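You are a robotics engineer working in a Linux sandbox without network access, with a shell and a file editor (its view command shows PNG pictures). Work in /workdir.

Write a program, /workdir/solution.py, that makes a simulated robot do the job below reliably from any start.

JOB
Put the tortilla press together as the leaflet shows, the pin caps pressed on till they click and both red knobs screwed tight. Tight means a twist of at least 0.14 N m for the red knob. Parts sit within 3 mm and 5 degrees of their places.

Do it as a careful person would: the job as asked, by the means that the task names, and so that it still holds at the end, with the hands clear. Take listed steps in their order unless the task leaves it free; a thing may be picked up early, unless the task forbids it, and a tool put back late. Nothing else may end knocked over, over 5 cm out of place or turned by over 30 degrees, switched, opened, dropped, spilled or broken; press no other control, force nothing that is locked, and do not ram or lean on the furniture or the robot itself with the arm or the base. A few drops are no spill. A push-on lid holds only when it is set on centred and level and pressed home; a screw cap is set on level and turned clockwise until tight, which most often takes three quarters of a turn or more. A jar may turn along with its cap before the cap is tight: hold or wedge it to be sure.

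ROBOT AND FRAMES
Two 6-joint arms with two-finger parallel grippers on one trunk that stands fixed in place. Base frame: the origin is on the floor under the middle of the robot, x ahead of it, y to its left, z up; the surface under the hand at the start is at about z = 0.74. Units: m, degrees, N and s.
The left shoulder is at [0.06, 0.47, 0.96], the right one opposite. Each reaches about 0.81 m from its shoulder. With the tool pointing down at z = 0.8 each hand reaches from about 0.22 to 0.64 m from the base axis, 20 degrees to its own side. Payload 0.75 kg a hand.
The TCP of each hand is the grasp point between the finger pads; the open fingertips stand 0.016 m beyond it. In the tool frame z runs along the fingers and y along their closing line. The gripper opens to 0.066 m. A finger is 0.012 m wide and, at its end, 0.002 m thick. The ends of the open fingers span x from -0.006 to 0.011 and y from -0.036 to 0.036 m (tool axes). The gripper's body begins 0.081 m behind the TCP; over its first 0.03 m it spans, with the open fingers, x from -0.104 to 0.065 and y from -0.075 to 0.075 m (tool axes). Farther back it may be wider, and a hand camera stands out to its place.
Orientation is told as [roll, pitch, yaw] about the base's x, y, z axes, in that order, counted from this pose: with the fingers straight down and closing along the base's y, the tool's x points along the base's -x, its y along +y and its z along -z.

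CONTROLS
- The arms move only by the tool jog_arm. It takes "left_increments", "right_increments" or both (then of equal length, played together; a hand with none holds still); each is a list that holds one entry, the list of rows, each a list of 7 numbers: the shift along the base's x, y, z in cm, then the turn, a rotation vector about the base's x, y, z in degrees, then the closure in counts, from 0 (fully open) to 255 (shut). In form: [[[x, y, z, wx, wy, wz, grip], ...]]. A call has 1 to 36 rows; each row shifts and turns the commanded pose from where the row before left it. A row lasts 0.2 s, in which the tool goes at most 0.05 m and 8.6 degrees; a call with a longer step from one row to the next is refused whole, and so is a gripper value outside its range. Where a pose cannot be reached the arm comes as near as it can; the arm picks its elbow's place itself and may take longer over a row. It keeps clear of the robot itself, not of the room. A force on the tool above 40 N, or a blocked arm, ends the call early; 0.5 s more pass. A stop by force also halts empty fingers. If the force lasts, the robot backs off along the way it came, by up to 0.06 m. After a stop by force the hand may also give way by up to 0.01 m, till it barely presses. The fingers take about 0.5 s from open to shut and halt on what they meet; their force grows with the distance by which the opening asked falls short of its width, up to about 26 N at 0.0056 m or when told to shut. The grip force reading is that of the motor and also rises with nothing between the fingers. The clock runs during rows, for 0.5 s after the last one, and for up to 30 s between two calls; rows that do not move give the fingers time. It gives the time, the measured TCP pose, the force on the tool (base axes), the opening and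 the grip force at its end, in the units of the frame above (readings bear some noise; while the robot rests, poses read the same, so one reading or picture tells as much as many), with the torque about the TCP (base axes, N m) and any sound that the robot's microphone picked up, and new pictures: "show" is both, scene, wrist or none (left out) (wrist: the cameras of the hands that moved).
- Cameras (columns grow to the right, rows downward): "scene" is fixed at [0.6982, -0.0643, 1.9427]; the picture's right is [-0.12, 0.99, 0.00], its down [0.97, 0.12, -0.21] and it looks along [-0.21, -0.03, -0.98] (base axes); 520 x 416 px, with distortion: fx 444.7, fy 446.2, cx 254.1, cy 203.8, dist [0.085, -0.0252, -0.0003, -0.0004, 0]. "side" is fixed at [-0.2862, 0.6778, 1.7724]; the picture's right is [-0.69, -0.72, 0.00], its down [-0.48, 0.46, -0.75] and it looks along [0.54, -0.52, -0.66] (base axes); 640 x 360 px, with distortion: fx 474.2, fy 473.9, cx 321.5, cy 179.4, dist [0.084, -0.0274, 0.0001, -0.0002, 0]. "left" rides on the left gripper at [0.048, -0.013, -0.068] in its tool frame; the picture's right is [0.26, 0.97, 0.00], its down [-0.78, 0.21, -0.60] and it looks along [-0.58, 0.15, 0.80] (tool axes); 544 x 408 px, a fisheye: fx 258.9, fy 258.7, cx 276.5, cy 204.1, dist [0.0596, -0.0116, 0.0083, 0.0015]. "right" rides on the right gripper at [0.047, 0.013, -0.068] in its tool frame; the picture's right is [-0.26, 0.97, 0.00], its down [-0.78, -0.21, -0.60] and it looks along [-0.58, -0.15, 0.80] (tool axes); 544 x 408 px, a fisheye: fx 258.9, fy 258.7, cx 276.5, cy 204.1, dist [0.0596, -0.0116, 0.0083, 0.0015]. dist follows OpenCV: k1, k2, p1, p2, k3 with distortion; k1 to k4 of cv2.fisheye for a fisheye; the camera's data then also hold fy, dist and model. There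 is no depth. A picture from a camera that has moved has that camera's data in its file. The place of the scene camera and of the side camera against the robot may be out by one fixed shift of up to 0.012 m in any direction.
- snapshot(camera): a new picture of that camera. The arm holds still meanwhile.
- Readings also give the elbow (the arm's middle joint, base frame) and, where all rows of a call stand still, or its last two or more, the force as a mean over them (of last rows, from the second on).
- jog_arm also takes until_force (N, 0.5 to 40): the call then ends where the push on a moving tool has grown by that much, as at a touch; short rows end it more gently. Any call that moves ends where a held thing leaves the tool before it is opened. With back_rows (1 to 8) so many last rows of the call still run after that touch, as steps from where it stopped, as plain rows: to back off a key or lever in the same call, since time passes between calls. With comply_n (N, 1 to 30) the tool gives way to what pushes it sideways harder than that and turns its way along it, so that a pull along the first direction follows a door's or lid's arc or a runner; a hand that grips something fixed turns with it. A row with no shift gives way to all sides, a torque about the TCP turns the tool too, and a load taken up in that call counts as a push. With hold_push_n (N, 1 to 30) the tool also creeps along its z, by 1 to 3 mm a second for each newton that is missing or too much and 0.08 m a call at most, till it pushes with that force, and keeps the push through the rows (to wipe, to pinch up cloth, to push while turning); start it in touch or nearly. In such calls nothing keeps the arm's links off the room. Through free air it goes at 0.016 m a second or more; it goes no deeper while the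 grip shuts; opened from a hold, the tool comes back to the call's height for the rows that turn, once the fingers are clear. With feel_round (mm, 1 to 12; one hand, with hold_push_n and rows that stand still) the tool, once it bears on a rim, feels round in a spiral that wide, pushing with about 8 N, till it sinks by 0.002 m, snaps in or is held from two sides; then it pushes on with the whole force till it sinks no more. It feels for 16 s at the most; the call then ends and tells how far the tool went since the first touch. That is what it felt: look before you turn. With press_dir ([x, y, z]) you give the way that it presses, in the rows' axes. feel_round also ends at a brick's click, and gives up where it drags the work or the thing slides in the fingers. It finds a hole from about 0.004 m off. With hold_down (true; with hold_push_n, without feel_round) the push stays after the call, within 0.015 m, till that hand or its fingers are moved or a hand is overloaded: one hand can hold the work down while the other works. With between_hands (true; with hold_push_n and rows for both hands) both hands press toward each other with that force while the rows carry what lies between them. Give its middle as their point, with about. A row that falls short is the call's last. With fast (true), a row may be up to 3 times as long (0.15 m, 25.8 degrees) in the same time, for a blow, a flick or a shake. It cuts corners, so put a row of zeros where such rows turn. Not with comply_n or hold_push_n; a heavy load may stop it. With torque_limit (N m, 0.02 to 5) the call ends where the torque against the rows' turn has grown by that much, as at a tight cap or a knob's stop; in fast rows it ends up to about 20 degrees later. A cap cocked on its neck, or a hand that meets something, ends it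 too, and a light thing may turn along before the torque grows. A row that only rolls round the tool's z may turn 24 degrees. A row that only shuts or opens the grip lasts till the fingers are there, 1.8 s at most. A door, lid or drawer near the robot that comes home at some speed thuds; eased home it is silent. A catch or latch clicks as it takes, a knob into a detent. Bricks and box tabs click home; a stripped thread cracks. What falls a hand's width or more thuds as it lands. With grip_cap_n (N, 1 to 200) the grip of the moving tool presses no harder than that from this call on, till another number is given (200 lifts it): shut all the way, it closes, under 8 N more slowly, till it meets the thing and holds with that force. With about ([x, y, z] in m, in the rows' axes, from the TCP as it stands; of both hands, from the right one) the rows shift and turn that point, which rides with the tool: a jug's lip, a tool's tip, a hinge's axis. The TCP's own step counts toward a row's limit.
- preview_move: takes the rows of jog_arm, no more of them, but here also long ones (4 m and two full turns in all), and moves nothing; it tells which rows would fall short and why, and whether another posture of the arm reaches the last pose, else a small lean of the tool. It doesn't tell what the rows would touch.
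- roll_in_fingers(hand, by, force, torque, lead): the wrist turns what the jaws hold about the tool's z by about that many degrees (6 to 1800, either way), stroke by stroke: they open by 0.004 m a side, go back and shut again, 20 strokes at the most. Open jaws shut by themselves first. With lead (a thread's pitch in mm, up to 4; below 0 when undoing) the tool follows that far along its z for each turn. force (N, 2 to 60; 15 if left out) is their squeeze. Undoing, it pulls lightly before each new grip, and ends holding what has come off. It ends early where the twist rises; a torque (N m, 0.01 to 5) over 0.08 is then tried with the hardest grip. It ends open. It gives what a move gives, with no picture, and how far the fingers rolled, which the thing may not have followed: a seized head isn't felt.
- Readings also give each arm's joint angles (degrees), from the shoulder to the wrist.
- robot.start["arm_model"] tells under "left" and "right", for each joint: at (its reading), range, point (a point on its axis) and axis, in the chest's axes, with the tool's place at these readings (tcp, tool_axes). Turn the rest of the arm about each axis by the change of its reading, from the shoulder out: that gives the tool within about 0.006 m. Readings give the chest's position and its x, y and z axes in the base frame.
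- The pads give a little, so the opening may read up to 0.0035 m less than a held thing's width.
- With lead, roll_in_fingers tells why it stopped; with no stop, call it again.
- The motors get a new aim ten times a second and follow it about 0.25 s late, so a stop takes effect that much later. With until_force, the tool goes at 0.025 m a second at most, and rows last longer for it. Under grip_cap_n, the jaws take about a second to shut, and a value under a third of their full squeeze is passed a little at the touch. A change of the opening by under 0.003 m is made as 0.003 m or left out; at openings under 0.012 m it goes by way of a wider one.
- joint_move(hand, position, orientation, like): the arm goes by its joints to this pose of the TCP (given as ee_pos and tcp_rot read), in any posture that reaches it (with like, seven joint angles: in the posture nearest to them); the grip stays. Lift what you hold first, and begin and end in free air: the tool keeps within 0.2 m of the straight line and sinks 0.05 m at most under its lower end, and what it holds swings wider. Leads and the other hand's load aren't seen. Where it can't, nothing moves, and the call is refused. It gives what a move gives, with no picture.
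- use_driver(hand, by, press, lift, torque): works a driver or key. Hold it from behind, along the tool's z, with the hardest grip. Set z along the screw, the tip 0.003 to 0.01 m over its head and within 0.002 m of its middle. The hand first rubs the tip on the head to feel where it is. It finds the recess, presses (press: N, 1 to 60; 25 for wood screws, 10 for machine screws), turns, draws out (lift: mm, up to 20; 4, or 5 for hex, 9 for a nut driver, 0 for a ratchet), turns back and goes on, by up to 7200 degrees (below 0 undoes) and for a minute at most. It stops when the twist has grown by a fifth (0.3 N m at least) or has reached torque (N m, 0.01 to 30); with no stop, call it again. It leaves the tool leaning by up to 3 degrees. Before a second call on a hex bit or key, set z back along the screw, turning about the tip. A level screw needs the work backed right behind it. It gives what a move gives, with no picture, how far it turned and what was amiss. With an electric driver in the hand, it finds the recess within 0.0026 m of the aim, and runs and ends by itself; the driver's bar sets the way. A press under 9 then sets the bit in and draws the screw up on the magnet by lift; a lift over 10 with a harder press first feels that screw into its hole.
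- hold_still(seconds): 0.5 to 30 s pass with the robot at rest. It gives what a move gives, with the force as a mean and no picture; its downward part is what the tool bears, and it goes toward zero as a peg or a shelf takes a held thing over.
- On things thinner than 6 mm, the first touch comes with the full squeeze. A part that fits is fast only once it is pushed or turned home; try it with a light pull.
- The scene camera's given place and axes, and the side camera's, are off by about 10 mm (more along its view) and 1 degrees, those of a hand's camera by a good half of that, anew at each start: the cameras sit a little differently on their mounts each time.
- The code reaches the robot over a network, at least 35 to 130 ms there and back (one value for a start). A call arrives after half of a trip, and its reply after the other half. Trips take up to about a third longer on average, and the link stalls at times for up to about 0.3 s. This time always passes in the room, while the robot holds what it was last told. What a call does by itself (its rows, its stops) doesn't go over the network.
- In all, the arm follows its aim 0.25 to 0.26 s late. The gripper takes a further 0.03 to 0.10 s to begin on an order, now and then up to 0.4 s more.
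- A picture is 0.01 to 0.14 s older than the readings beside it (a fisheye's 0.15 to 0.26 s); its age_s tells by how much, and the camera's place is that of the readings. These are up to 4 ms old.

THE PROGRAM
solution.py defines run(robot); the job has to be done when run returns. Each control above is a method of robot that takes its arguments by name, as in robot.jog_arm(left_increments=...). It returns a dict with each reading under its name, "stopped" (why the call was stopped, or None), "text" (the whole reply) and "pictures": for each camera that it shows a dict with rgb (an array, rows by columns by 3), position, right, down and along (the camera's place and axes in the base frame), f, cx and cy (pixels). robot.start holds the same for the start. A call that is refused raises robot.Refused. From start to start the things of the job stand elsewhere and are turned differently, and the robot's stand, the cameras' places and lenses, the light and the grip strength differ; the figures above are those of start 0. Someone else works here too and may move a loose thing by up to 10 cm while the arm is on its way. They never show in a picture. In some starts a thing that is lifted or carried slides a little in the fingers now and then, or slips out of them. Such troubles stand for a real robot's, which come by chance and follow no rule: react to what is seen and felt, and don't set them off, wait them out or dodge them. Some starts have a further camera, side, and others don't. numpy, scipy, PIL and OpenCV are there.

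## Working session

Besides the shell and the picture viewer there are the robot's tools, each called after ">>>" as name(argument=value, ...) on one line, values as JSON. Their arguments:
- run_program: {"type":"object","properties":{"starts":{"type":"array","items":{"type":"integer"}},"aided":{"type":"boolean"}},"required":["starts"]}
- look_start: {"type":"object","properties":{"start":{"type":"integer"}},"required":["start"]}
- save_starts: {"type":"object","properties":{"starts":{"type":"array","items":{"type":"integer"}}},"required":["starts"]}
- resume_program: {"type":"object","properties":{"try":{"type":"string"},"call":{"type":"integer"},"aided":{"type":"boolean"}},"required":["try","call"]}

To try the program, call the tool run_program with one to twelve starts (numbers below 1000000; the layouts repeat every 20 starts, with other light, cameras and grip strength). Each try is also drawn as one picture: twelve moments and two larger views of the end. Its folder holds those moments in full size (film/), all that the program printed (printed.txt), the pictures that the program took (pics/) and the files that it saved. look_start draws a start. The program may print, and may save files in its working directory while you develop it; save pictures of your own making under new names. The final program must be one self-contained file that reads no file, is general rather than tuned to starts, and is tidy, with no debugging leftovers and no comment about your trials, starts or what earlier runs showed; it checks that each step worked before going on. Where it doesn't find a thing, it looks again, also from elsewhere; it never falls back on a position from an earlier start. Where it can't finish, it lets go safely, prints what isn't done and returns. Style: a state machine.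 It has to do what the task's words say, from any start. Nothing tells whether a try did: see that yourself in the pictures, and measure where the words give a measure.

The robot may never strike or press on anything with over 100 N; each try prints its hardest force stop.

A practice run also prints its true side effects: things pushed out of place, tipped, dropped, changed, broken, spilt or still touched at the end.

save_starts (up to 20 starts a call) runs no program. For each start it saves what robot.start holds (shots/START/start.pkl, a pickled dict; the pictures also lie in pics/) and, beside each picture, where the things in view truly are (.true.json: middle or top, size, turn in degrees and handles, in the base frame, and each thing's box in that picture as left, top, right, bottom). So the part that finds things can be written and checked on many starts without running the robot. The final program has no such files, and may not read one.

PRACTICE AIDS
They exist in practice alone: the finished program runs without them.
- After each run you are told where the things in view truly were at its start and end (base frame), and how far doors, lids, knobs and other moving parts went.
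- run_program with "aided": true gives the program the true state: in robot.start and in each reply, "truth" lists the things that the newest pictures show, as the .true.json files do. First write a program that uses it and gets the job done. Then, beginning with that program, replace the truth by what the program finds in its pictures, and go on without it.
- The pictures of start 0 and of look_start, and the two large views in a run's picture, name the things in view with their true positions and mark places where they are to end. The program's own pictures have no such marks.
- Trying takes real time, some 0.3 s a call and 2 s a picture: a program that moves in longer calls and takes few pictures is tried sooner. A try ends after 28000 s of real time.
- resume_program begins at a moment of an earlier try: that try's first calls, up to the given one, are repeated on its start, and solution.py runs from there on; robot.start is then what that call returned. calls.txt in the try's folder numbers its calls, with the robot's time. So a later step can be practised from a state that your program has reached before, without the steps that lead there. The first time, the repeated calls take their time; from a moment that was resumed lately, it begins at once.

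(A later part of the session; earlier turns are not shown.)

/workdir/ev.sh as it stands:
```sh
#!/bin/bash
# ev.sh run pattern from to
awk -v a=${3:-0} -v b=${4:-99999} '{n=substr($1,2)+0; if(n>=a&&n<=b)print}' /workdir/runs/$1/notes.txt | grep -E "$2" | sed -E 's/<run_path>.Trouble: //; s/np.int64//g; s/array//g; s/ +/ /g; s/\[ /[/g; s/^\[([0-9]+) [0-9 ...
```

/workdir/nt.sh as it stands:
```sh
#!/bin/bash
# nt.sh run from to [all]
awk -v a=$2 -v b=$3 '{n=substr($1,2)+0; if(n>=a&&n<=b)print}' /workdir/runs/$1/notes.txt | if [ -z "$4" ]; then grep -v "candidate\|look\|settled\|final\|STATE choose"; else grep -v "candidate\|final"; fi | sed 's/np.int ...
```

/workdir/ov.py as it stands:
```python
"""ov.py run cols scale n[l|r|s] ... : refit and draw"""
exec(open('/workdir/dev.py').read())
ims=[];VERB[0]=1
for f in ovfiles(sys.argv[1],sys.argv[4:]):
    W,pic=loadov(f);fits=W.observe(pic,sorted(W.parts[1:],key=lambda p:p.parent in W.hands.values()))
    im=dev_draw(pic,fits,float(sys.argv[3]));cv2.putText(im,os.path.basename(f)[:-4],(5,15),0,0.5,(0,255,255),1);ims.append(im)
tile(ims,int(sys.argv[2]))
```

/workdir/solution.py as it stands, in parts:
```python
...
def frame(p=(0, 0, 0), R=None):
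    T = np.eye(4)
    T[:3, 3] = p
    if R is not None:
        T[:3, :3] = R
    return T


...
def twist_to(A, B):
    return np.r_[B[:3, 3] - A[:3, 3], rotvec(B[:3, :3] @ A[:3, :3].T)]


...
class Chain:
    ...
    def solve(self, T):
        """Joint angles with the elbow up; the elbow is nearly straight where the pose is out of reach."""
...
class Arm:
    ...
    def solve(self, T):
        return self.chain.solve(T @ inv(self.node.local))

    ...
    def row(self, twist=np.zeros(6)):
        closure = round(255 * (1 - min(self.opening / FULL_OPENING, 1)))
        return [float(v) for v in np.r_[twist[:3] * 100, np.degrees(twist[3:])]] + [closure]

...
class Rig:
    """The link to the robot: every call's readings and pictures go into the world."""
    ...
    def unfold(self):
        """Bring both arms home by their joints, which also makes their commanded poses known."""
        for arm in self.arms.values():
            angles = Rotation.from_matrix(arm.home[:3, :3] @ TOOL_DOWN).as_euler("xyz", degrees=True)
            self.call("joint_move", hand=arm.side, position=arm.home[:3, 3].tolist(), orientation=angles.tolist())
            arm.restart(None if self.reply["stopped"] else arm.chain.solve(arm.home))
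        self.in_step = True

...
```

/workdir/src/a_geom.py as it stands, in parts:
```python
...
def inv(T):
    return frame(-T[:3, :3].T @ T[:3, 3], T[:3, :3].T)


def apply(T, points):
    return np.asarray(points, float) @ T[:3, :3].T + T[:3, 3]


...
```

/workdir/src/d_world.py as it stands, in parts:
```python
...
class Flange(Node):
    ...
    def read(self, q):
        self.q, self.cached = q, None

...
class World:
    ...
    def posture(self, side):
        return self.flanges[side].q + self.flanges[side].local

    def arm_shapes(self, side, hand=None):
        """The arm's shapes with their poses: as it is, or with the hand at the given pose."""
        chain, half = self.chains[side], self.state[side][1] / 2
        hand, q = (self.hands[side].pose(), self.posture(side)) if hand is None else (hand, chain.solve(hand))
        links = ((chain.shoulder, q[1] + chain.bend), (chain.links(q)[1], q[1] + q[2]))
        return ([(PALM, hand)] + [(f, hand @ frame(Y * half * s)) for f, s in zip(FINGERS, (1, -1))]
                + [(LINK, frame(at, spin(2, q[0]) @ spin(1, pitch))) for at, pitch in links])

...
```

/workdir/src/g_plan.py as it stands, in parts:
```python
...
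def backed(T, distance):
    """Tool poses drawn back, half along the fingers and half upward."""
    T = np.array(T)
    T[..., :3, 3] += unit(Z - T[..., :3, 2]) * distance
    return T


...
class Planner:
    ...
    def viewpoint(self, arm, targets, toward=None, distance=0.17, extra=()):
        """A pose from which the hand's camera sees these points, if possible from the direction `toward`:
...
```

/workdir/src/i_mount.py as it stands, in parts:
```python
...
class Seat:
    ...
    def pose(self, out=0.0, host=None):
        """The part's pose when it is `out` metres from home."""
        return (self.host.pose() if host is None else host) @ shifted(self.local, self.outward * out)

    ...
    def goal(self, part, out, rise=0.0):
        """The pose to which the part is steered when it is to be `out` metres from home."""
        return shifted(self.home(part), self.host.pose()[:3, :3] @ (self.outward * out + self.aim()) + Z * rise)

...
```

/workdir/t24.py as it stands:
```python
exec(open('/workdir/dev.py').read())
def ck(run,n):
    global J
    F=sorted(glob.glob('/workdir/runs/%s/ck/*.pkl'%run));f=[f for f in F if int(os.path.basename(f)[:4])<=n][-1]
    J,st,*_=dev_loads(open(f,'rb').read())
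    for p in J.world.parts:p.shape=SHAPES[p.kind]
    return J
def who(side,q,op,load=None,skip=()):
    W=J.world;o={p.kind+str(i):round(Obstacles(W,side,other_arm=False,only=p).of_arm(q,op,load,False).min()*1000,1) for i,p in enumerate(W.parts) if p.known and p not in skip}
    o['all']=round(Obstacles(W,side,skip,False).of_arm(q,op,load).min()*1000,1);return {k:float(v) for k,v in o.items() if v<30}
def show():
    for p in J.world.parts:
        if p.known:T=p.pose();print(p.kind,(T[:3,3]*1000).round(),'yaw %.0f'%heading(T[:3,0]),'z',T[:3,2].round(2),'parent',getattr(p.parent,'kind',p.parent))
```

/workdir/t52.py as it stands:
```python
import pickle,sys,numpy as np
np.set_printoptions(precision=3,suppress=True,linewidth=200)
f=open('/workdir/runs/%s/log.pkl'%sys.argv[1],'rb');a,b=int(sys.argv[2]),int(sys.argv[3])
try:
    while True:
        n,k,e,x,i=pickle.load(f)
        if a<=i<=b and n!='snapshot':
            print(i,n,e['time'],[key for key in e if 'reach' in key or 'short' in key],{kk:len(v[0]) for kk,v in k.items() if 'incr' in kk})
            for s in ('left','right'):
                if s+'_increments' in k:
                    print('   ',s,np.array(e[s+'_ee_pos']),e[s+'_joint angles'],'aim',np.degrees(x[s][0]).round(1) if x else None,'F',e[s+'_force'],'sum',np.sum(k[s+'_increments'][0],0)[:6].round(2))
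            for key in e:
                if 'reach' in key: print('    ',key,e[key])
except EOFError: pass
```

View /workdir/v/a.png

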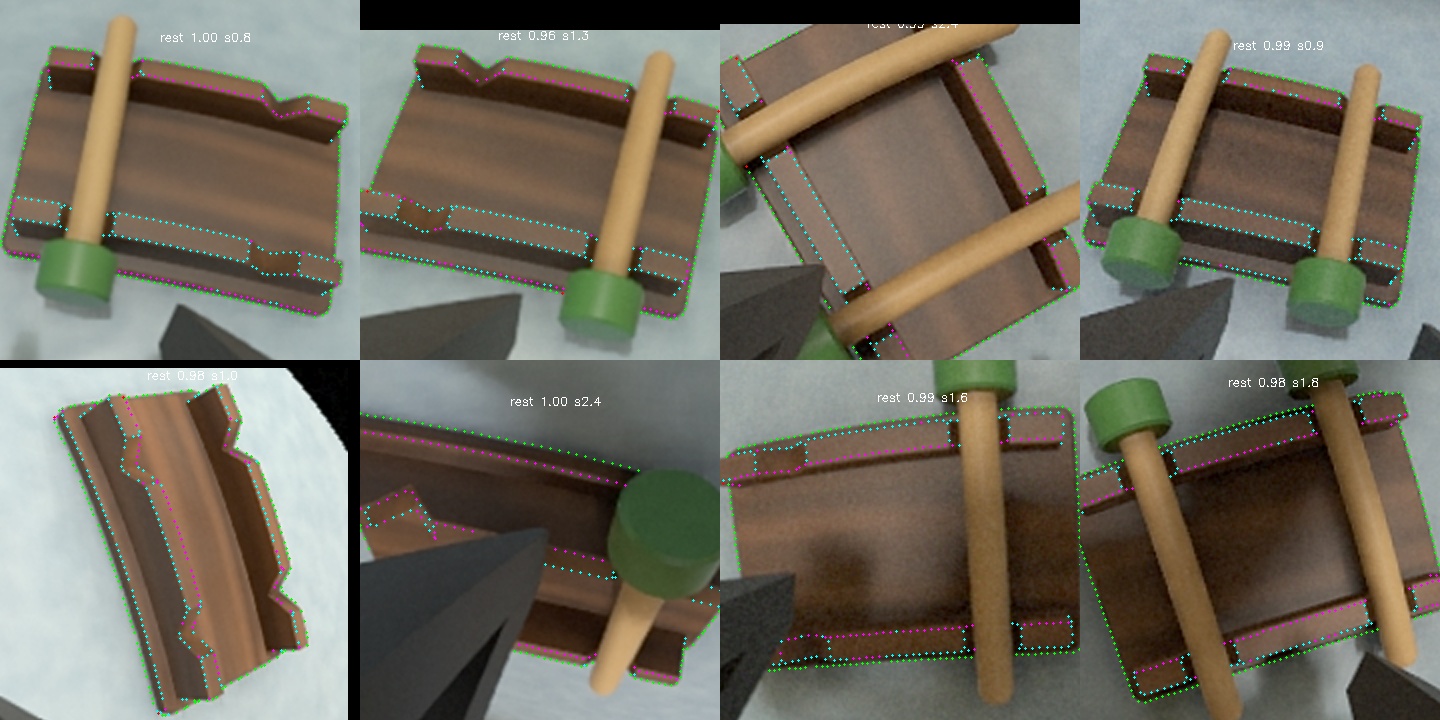

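```bash
cd /workdir && export OMP_NUM_THREADS=1 && W=200 ./ev.sh 032_start62 "TROUBLE" ; W=200 ./ev.sh 032_start61 "TROUBLE"; python3 t52.py 032_start67 327 328 | cut -c1-200; python3 t52.py 032_start78 297 298 | cut -c1-200; python3 t52.py 024_start6 319 324 | cut -c1-200
```

```text
20 TROUBLE the knob isn't where it was ['take', 'pick_up', 'grab', 'reach_for', 'sight']
322 TROUBLE can't make out the base ['fit', 'fit_bar', 'line_up', 'align']
339 TROUBLE the plate doesn't get down to the table ['recover', 'free_hand', 'put_down', 'stand']
248 TROUBLE the plate isn't where it was ['drag', 'slide', 'reach_for', 'sight']
826 TROUBLE stopped in row 1 (left hand): the held thing left the tool ['fit', 'fit_knob', 'put_right', 'push', 'play']
327 jog_arm 541.1 [] {'left_increments': 1, 'right_increments': 1}
    left [ 0.138 -0.027  0.977] [96.5, 26.0, 0.0, 79.3, -44.0, 75.9, 132.9] aim [ -96.5   25.4   79.    44.3   75.9 -133.2] F [0.0, 1.7, 0.5] sum [0. 0. 0. 0. 0. 0.]
    right [ 0.354 -0.017  0.871] [67.5, 35.0, 0.0, 81.0, -36.3, 56.2, -97.2] aim [ 68.   33.1  80.3 -36.4  56.6 -97.1] F [0.3, 2.7, -2.5] sum [0. 0. 0. 0. 0. 0.]
328 jog_arm 547.7 ['left hand out of reach, approached as far as the arm can'] {'left_increments': 36}
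    left [0.13  0.371 0.91 ] [92.0, 4.9, 0.0, 140.5, -21.6, 93.1, 68.4] aim [-20.7 -29.6 131.9   3.2  67.6 -10.7] F [0.2, -2.3, -2.6] sum [ 1.78 38.59 -5.98 74.69 46.37 -7.53]
     left hand out of reach, approached as far as the arm can row 28 (row 28: the arm would meet the robot's body; short by 0.006 m and 1.0 degrees)
297 jog_arm 468.0 [] {'left_increments': 1, 'right_increments': 1}
    left [ 0.217 -0.013  0.901] [88.8, 31.1, 0.0, 89.5, -55.1, 64.3, 109.5] aim [ -88.6   30.4   89.3   55.7   64.1 -109.8] F [0.9, 0.7, 0.0] sum [0. 0. 0. 0. 0. 0.]
    right [ 0.378 -0.024  0.881] [58.0, 39.1, 0.0, 66.2, -10.3, 68.5, -115.0] aim [  58.1   37.1   65.3  -10.4   68.6 -115. ] F [0.4, 0.7, -2.7] sum [0. 0. 0. 0. 0. 0.]
298 jog_arm 474.2 ['left hand out of reach, approached as far as the arm can'] {'left_increments': 36}
    left [0.131 0.357 0.891] [57.3, 0.6, 0.0, 136.6, 0.5, 84.6, 69.2] aim [-18.6 -30.8 132.8   1.7  66.9 -10.4] F [2.3, -2.6, -1.9] sum [ 2.64 37.09  7.34 -0.91 44.61 30.31]
     left hand out of reach, approached as far as the arm can row 24 (row 24: the arm would meet the robot's body; short by 0.009 m and 2.0 degrees)
319 jog_arm 589.8 ['left hand out of reach, approached as far as the arm can'] {'left_increments': 31}
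    left [0.206 0.002 0.916] [87.5, 25.4, 0.0, 91.6, -45.1, 62.8, 69.3] aim [-18.5 -30.7 131.3  -1.2  67.7  -9.3] F [0.0, -0.9, -0.9] sum [ 7.4  39.44  7.27 -4.58 35.11 22.93]
     left hand out of reach, approached as far as the arm can row 1 (row 1: the arm would meet the other arm; short by 0.013 m and 1.0 degrees)
320 jog_arm 594.8 [] {'right_increments': 21}
    right [ 0.273 -0.407  0.988] [18.5, -30.5, 0.0, 132.7, -2.3, 69.4, 9.0] aim [ 18.2 -31.1 132.8  -2.1  69.3   9.1] F [2.6, 2.1, 0.5] sum [ -8.73 -38.39  10.06  -2.08  17.58  14.14]
322 jog_arm 598.9 ['left hand out of reach, approached as far as the arm can'] {'left_increments': 16}
    left [0.207 0.118 0.842] [85.2, 34.5, 0.0, 95.8, -36.3, 83.0, 108.2] aim [ 17.5 -30.  158.5  16.5  36.5 -58.5] F [0.6, -1.1, 1.7] sum [ -4.82  16.73 -12.4    1.83 -12.44  72.18]
     left hand out of reach, approached as far as the arm can row 10 (row 10: the arm would meet the robot's body; short by 0.022 m and 7.0 degrees)
323 jog_arm 599.9 [] {'left_increments': 1}
    left [0.207 0.118 0.842] [85.2, 34.5, 0.0, 95.8, -36.3, 83.0, 108.2] aim [ 17.5 -30.  158.5  16.5  36.5 -58.5] F [-1.2, -0.6, 2.4] sum [0. 0. 0. 0. 0. 0.]
324 jog_arm 601.8 ['left hand out of reach, approached as far as the arm can'] {'left_increments': 34}
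    left [0.187 0.086 0.839] [83.3, 34.5, 0.0, 89.3, -24.4, 80.4, 96.9] aim [ 52.9 -34.3 177.8  33.5   1.2 -62.7] F [-0.9, 4.8, 0.6] sum [ -6.86   5.12  -3.6   11.61 -13.63  17.18]
     left hand out of reach, approached as far as the arm can row 5 (row 5: the arm would meet the robot's body; short by 0.008 m and 2.0 degrees)
```

```bash
cd /workdir && export OMP_NUM_THREADS=1 && W=230 ./nt.sh 032_start62 312 362 all | grep -v settled | head -50; python3 ov.py 032_start62 2 1.3 319l 319r
```

```text
[312 512] look right plate:0.76/136/1.8 cap:0.97/38/0.6
[314 515] look right plate:0.98/157/0.7 cap:0.97/46/0.4
[316 518] gripped plate 30.0 force 25.0
[319 534] == STATE fit
[319 534] watch left 1014.5
[319 534] watch left 1014.3
[319 534] watch left 1014.3
[320 535] look right lever:1.00/18/0.3 pin:0.81/36/0.6 pin:0.78/50/2.0 plate:0.95/164/2.9 !rest:0.51/63/1.5
[320 535] align plate 0 6.7 [2.656 3.302 -4.712 0.254 0.385 -0.043] ['base']
[322 536] look right lever:1.00/34/0.4 pin:0.82/36/0.8 pin:0.76/47/1.0 plate:0.96/162/0.2 !rest:0.48/59/1.0
[322 536] align plate 1 2.6 [1.591 -0.143 1.922 0.162 -0.017 0.085] ['base']
[322 536] TROUBLE <run_path>.Trouble: can't make out the base ['run', 'fit', 'fit_bar', 'line_up', 'align']
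[322 536] == STATE recover
[326 556] look right plate:0.87/165/2.2
[326 556] align plate 0 19.9 [-3.924 3.406 -15.816 -3.616 0.575 -1.011] []
[332 561] shifted plate right 0.11 0.8 -> 0.84 1.9 [1.303 6.186 0.521 -10.589 2.078 1.724]
[332 561] look right plate:0.84/158/1.9
[332 561] align plate 1 12.9 [-1.488 -3.432 -5.819 10.536 -0.481 0.157] []
[339 569] TROUBLE <run_path>.Trouble: the plate doesn't get down to the table ['run', 'recover', 'free_hand', 'put_down', 'stand']
[339 569] == STATE recover
[342 584] shifted plate right 0.18 2.2 -> 0.92 2.4 [0.161 4.452 -5.385 -6.567 1.621 1.062]
[342 584] look right plate:0.92/161/2.4
[342 584] align plate 0 22.8 [5.26 2.01 -11.794 -13.021 -4.03 -0.593] []
[344 586] look right plate:0.91/157/1.1
[344 586] align plate 1 2.1 [0.08 1.539 0.942 -0.353 -0.43 0.086] []
[349 593] look right plate:0.86/160/1.6
[349 593] == STATE take_stock
[351 598] look scene !cap:0.18/11/0.9
[351 598] == STATE search
[351 598] missing ['knob', 'cap']Traceback (most recent call last):
  File "/workdir/ov.py", line 7, in <module>
    tile(ims,int(sys.argv[2]))
    ~~~~^^^^^^^^^^^^^^^^^^^^^^
  File "<string>", line 31, in tile
ValueError: max() iterable argument is empty
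```

```bash
cd /workdir && W=200 ./nt.sh 032_start61 815 850 | head -30
```

```text
[818 1360] tighten [0.14 0.08 0.14 0.18 0.17 0.19 0.23 0.05] idle 0.03
[818 1360] tight after 2214.0
[821 1363] put right 0.5 [-1.003 -1.321 0. ] slid -0.1 risen 0.1 at [-1.2 -1.4 0.1] rot [-0. -0. -0.1] lead [-1.3 -1.6 0.1] [366.643 3.601]
[823 1365] put right 1.5 [-0.835 -1.474 0. ] slid -0.1 risen 0.1 at [-1.1 -1.5 0.1] rot [-0. -0. -0.1] lead [-1.1 -1.6 0.1] [366.614 3.45 ]
[825 1367] put right 2.5 [-0.833 -1.304 0. ] slid -0.1 risen 0.0 at [-1. -1.4 0.1] rot [-0. -0. -0.1] lead [-1.1 -1.7 0.1] [366.63 3.398]
[826 1369] STOPPED stopped in row 1 (left hand): the held thing left the tool; the commanded pose is now the measured one
[826 1369] TEXT ['stopped in row 1 (left hand): the held thing left the tool; the commanded pose is now the measured one']
[826 1369] TROUBLE <run_path>.Trouble: stopped in row 1 (left hand): the held thing left the tool; the commanded pose is now the measured one ['run', 'fit', 'fit_knob', 'put_right', 'push', 'play']
[826 1369] == STATE recover
[828 1373] == STATE take_stock
[833 1384] == STATE regrip
[842 1398] gripped knob 32.2 force 28.2
[842 1398] == STATE fit
[842 1398] watch right 17.1
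[845 1404] put right 0.5 [-0.488 -3.422 0. ] slid -0.2 risen 0.1 at [-0.5 -3.8 0.1] rot [-0. -0.1 -0.4] lead [-0.5 -4.7 0.2] [367.207 1.647]
[847 1407] put right 1.5 [-0.973 -2.921 0. ] slid -0.2 risen 0.1 at [-0.7 -3.5 0.2] rot [-0. -0.1 -0.7] lead [-0.8 -4.8 0.3] [367.269 1.638]
[849 1409] put right 2.5 [-1.53 -1.424 0. ] slid -0.2 risen 0.2 at [-0.9 -2.3 0.2] rot [-0. -0.1 -1. ] lead [-1. -4.1 0.3] [367.363 1.985]
```

```bash
cd /workdir && export OMP_NUM_THREADS=1 && W=160 ./ev.sh 032_start62 "missing|candidate (knob|cap)|carry|drag |TROUBLE" 0 420 | head -60; ls runs/032_start62/ov | sed -n '/03[2-5]/p' | tr '\n' ' '; python3 ov.py 032_start62 3 0.95 320r 326r 332r 342r 349r 351s
```

```text
15 candidate knob [0.334 -0.135 0.74 ] 0.0032 0.91 3.84
15 candidate knob [0.348 -0.215 0.74 ] 0.0027 0.89 3.32
15 candidate cap [0.468 -0.35 0.751] 0.0027 0.91 6.64
15 candidate cap [0.284 -0.363 0.751] 0.0014 0.93 3.21
18 drag options base 12 12 192
18 drag 14.1 base right [0.118 0. 0.026] [0.375 0. ] ['knob', 'knob']
18 carry knob cost 18.4 direct 2000.1 ((1), (0)) [([0.256, -0.17 ]), ([0.453, 0.504])]
18 carry knob cost 8.8 direct 2000.1 ((0), (4)) [([0.521, 0.426])]
20 TROUBLE the knob isn't where it was ['take', 'pick_up', 'grab', 'reach_for', 'sight']
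22 drag options base 12 12 202
22 drag 12.2 base right [0.118 0. 0.026] [0.375 0.015] ['knob']
22 carry knob cost 21.6 direct 2000.7 ((1), (0)) [([0.28 , -0.183]), ([0.427, 0.428])]
44 drag options base 12 12 201
44 drag 9.7 base right [0.118 0. 0.026] [0.385 -0. ] []
62 carry short cost 1.8 direct 1.8 ((1), (6)) []
62 carry short cost 1.7 direct 1.7 ((1), (5)) []
62 carry short cost 1.1 direct 1.1 ((1), (6)) []
62 carry short cost 3.1 direct 3.1 ((1), (5)) []
103 carry short cost 1.6 direct 1.6 ((1), (5)) []
141 carry tall cost 9.6 direct 1003.0 ((0), (9)) [([0.462, 0.529])]
164 carry tall cost 2.6 direct 2.6 ((0), (9)) []
164 carry tall cost 2.6 direct 2.6 ((0), (9)) []
164 carry tall cost 6.1 direct 6.1 ((0), (15)) []
164 carry tall cost 5.1 direct 5.1 ((0), (10)) []
218 carry tall cost 7.0 direct 7.0 ((0), (22)) []
291 carry plate cost 45.6 direct 1011.3 ((1), (17)) [([0.386, -0.442])]
310 carry plate cost 5.8 direct 5.8 ((1), (7)) []
322 TROUBLE can't make out the base ['fit', 'fit_bar', 'line_up', 'align']
339 TROUBLE the plate doesn't get down to the table ['recover', 'free_hand', 'put_down', 'stand']
351 missing ['knob', 'cap']
364 candidate knob [0.309 0.111 0.776] 0.0046 0.97 4.73
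364 candidate knob [0.31 0.112 0.74 ] 0.0043 0.96 4.83
364 candidate knob [0.315 0.124 0.758] 0.0041 0.96 4.40
364 candidate knob [0.291 0.103 0.749] 0.0041 0.97 4.43
364 candidate knob [0.309 0.111 0.776] 0.0046 0.96 4.73
364 candidate cap [0.469 -0.362 0.751] 0.0028 0.84 7.30
364 candidate cap [0.469 -0.362 0.751] 0.0028 0.82 7.43
364 candidate cap [0.469 -0.363 0.749] 0.0026 0.74 7.05
364 candidate cap [0.469 -0.362 0.749] 0.0027 0.81 6.49
367 carry knob cost 8.6 direct 1002.6 ((0), (0)) [([0.455, 0.56 ])]
386 carry plate cost 6.1 direct 6.1 ((1), (10)) []
0035_right.pkl 0320_right.pkl 0322_right.pkl 0326_right.pkl 0332_right.pkl 0342_right.pkl 0344_right.pkl 0349_right.pkl 0351_scene.pkl shifted plate right 0.11 0.8 -> 0.84 1.9 [  1.3    6.18   0.52 -10.59   2.08   1.72]
shifted plate right 0.18 2.2 -> 0.92 2.4 [ 0.16  4.45 -5.39 -6.57  1.62  1.06]
```

View /workdir/v/a.png

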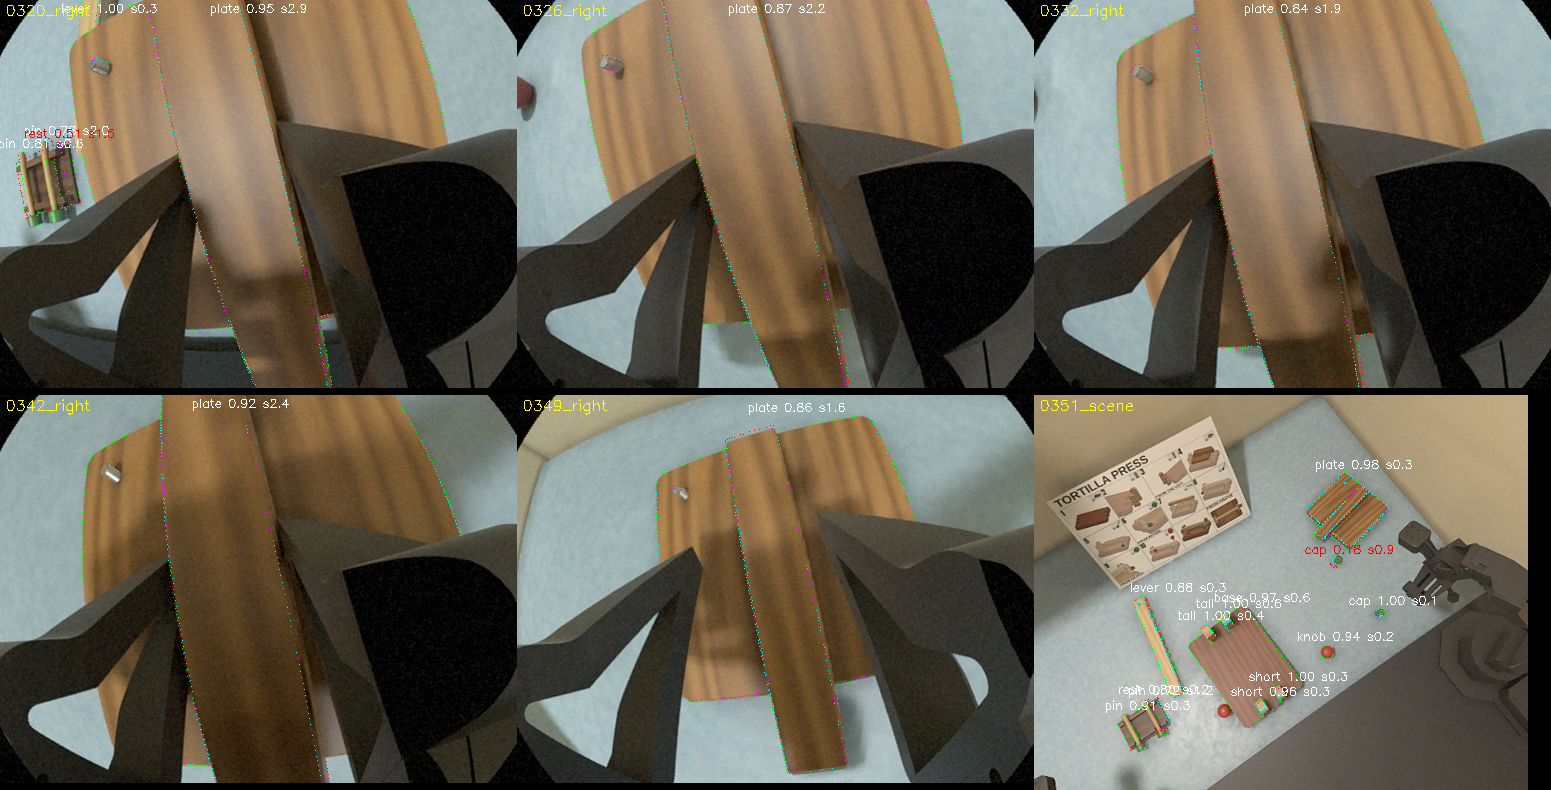

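```bash
cd /workdir && export OMP_NUM_THREADS=1 && cat > t61.py <<'E'
exec(open('/workdir/t24.py').read())
J=ck('032_start62',319);show();W=J.world;arm=J.arms['right'];seat=J.seat
print(arm.pose(),np.degrees(arm.posture()))
part, base = arm.held, J.base.pose()
poses = [seat.goal(part, out) for out in (seat.depth + 0.01, seat.depth / 2, 0.0)]
tools = [T @ inv(part.local) for T in poses]
room = [(part.shape, T) for T in poses]
room += [solid for T in (*tools, backed(tools[-1], 0.05)) for solid in W.arm_shapes(arm.side, T)]
targets = [apply(poses[0], seat.lead), apply(poses[1], seat.lead), apply(poses[0], seat.lead * 0.6)]
toward = (targets[0] - base[:3, 3]) @ base[:3, 0] * base[:3, 0] + Z * 0.08
print(targets,toward)
for k in range(6):
    c,T=J.planner.viewpoint(J.arms['left'],targets,toward,extra=room);print(c,T[:3,3])
E
python3 t61.py; cat runs/032_start*/notes.txt runs/027_start*/notes.txt | grep "watch " | awk '{c=$NF; k=(c>999)?"never":(c>20?">20":(c>16?"16-20":"<16")); n[$4" "k]++} END{for(i in n) print i,n[i]}' | sort
```

```text
leaflet [831. -37. 741.] yaw -3 z [0. 0. 1.] parent None
base [374.   9. 740.] yaw -177 z [-0.  0.  1.] parent None
plate [370.   5. 849.] yaw -178 z [0.02 0.   1.  ] parent <__main__.Node object at 0x7f8098842850>
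lever [546. 168. 740.] yaw -8 z [-0.   -0.01  1.  ] parent None
rest [398. 293. 740.] yaw 179 z [0. 0. 1.] parent None
tall [485. -12. 740.] yaw -177 z [0. 0. 1.] parent base
tall [483.  40. 740.] yaw -177 z [-0.  0.  1.] parent base
short [265. -22. 740.] yaw -178 z [-0. -0.  1.] parent base
short [262.  30. 740.] yaw -177 z [ 0. -0.  1.] parent base
pin [353. 324. 759.] yaw 1 z [0.01 0.   1.  ] parent None
pin [352. 261. 761.] yaw -1 z [0. 0. 1.] parent None
knob [ 279. -184.  740.] yaw 80 z [ 0. -0.  1.] parent None
cap [ 284. -362.  751.] yaw -16 z [ 0. -0.  1.] parent None
cap [ 467. -349.  751.] yaw 17 z [0.01 0.   1.  ] parent None
[[ 0.87  0.04  0.48  0.36]
 [ 0.04 -1.    0.02  0.01]
 [ 0.48  0.   -0.88  0.89]
 [ 0.    0.    0.    1.  ]] [  66.86   37.58   71.97  -30.07   60.85 -102.81]
[array([0.26, 0.  , 0.87]), array([0.26, 0.  , 0.83]), array([0.31, 0.01, 0.86])] [-0.11 -0.01  0.08]
1014.5483253894413 [ 0.26 -0.02  0.92]
1014.2919831872208 [0.25 0.01 0.92]
1014.2709438795852 [ 0.23 -0.    0.91]
16.544199391012093 [ 0.15 -0.    0.96]
1014.3559694327199 [ 0.24 -0.01  0.92]
1014.0530315831184 [ 0.25 -0.    0.92]
left 16-20 30
left <16 114
left never 11
right 16-20 74
right <16 84
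right >20 5
right never 24
```

```bash
cd /workdir && export OMP_NUM_THREADS=1 && cat build.py | head -30; python3 - <<'E'
s=open('/workdir/solution.py').read()
s+='''

def run(robot):
    import re
    rig = Rig(robot); rig.unfold(); out = []
    def tool(sign, lean, motor, gap, dz):
        z = np.array([0, -sign * math.sin(math.radians(lean)), -math.cos(math.radians(lean))])
        x = np.array([0, sign * math.cos(math.radians(lean)), -math.sin(math.radians(lean))]) * (1 if motor else -1)
        return frame((0.485, sign * gap / 2, 0.85 + dz * sign / 2), np.c_[x, np.cross(z, x), z])
    first = True
    for ml, mr in ((1, 1), (1, 0), (0, 0)):
        for ll, lr in ((26, 26), (32, 32), (39, 39), (48, 48), (26, 39), (39, 26), (32, 48), (48, 32)):
            res = []
            for dz in (-0.015, 0, 0.015):
                rows = {}
                for a, lean, motor in ((rig.arms["left"], ll, ml), (rig.arms["right"], lr, mr)):
                    T = tool(a.sign, lean, motor, 0.11, dz); q = a.chain.solve(T)
                    P = [a.chain.pose(p) for p in np.linspace(a.aim, q, 5)]
                    rows[a.side + "_increments"] = [[a.row(twist_to(A, B)) for A, B in zip(P, P[1:])] + [a.row(np.r_[0, -a.sign * 0.0035, 0, 0, 0, 0])] * 32]
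                    for r in rows[a.side + "_increments"][0]: r[6] = 175
                r = robot.preview_move(**rows)
                if first: print(r["text"][:900]); first = False
                m = [int(v) for v in re.findall(r"row (\\d+)[^;]*other arm", r["text"])]
                res.append(110 - 7 * (min(m) - 4) if m else r["text"][:60])
            print(ml, mr, ll, lr, res)
'''
open('/workdir/solution.py','w').write(s)
E
```

```text
import glob,sys
final='final' in sys.argv
s=''.join(open(f).read() for f in sorted(glob.glob('/workdir/src/[a-z]_*.py')))
if final: s=''.join(l for l in s.splitlines(True) if not l.rstrip().endswith('#D'))
else: s+=open('/workdir/src/dev_log.py').read()
compile(s,'solution.py','exec');open('/workdir/solution.py','w').write(s);print(len(s.splitlines()),'lines')
```

>>> run_program(starts=[0], aided=true)

```text
start 0: the program ran to its end; ended at 12 s after 74 calls; force stops 0; side effects: none; picture: runs/033_start0/film.png
truly, at the start (base frame, m): press base middle [0.546, -0.049, 0.756], turned -67.0 degrees; short upright middle [0.366, 0.066, 0.781], turned -24.0 degrees; tall upright middle [0.503, 0.187, 0.795], turned 39.0 degrees; short upright middle [0.493, -0.304, 0.781], turned 132.0 degrees; tall upright middle [0.428, 0.173, 0.795], turned 144.0 degrees; pressing plate middle [0.685, -0.444, 0.763], turned -151.0 degrees; press lever middle [0.683, 0.312, 0.759], turned -115.0 degrees; hinge pin middle [0.516, 0.331, 0.761], turned -67.0 degrees; hinge pin middle [0.538, 0.28, 0.761], turned -67.0 degrees; red knob middle [0.467, -0.5, 0.758], turned 153.0 degrees; red knob middle [0.303, 0.233, 0.758], turned 66.0 degrees; pin cap middle [0.455, -0.38, 0.751], turned -124.0 degrees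; pin cap middle [0.413, -0.471, 0.751], turned -64.0 degrees; pin rest middle [0.529, 0.307, 0.751], turned -67.0 degrees
truly, at the end (base frame, m): press base middle [0.546, -0.049, 0.756], turned -67.0 degrees; short upright middle [0.366, 0.066, 0.781], turned -24.0 degrees; tall upright middle [0.503, 0.187, 0.795], turned 39.0 degrees; short upright middle [0.493, -0.304, 0.781], turned 132.0 degrees; tall upright middle [0.428, 0.173, 0.795], turned 144.0 degrees; pressing plate middle [0.685, -0.444, 0.763], turned -151.0 degrees; press lever middle [0.683, 0.312, 0.759], turned -115.0 degrees; hinge pin middle [0.516, 0.331, 0.761], turned -67.0 degrees; hinge pin middle [0.538, 0.28, 0.761], turned -67.0 degrees; red knob middle [0.467, -0.5, 0.758], turned 153.0 degrees; red knob middle [0.303, 0.233, 0.758], turned 66.0 degrees; pin cap middle [0.455, -0.38, 0.751], turned -124.0 degrees; pin cap middle [0.413, -0.471, 0.751], turned -64.0 degrees; pin rest middle [0.529, 0.307, 0.751], turned -67.0 degrees
 short: row 34, 35, 36 (row 34: joint 2 ']
1 1 32 32 ['every row is in reach', 'every row is in reach', 'every row is in reach']
1 1 39 39 ['every row is in reach', -44, 'every row is in reach']
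1 1 48 48 ['every row is in reach', 'every row is in reach', 'every row is in reach']
1 1 26 39 [-9, 'left hand would fall short: row 34, 35, 36 (row 34: joint 2 ', 'left hand would fall short: row 34, 35, 36 (row 34: joint 2 ']
1 1 39 26 ['right hand would fall short: row 34, 35, 36 (row 34: joint 2', 'right hand would fall short: row 34, 35, 36 (row 34: joint 2', -9]
1 1 32 48 ['every row is in reach', 'every row is in reach', 'every row is in reach']
1 1 48 32 ['every row is in reach', 'every row is in reach', 'every row is in reach']
1 0 26 26 ['left hand would fall short: row 34, 35, 36 (row 34: joint 2 ', 'left hand would fall short: row 34, 35, 36 (row 34: joint 2 ', 'left hand would fall short: row 33, 34, 35, 36 (row 33: join']
1 0 32 32 ['every row is in reach', 'every row is in reach', 'every row is in reach']
1 0 39 39 ['every row is in reach', 'every row is in reach', -58]
1 0 48 48 ['every row is in reach', 'every row is in reach', 'every row is in reach']
1 0 26 39 ['left hand would fall short: row 34, 35, 36 (row 34: joint 2 ', 'left hand would fall short: row 34, 35, 36 (row 34: joint 2 ', 'left hand would fall short: row 33, 34, 35, 36 (row 33: join']
1 0 39 26 ['right hand would fall short: row 34, 35, 36 (row 34: joint 2', 'right hand would fall short: row 34, 35, 36 (row 34: joint 2', -9]
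1 0 32 48 [-51, 'every row is in reach', 'every row is in reach']
1 0 48 32 ['every row is in reach', 'every row is in reach', 'every row is in reach']
0 0 26 26 ['left hand would fall short: row 34, 35, 36 (row 34: joint 2 ', -51, 'left hand would fall short: row 33, 34, 35, 36 (row 33: join']
0 0 32 32 ['every row is in reach', 'every row is in reach', 'every row is in reach']
0 0 39 39 ['every row is in reach', 'every row is in reach', 'every row is in reach']
0 0 48 48 ['every row is in reach', 'every row is in reach', 'every row is in reach']
0 0 26 39 ['left hand would fall short: row 34, 35, 36 (row 34: joint 2 ', 'left hand would fall short: row 34, 35, 36 (row 34: joint 2 ', -44]
0 0 39 26 [-44, 'right hand would fall short: row 34, 35, 36 (row 34: joint 2', 'right hand would fall short: row 34, 35, 36 (row 34: joint 2']
0 0 32 48 [-72, 'every row is in reach', 'every row is in reach']
0 0 48 32 ['every row is in reach', 'every row is in reach', -72]
```

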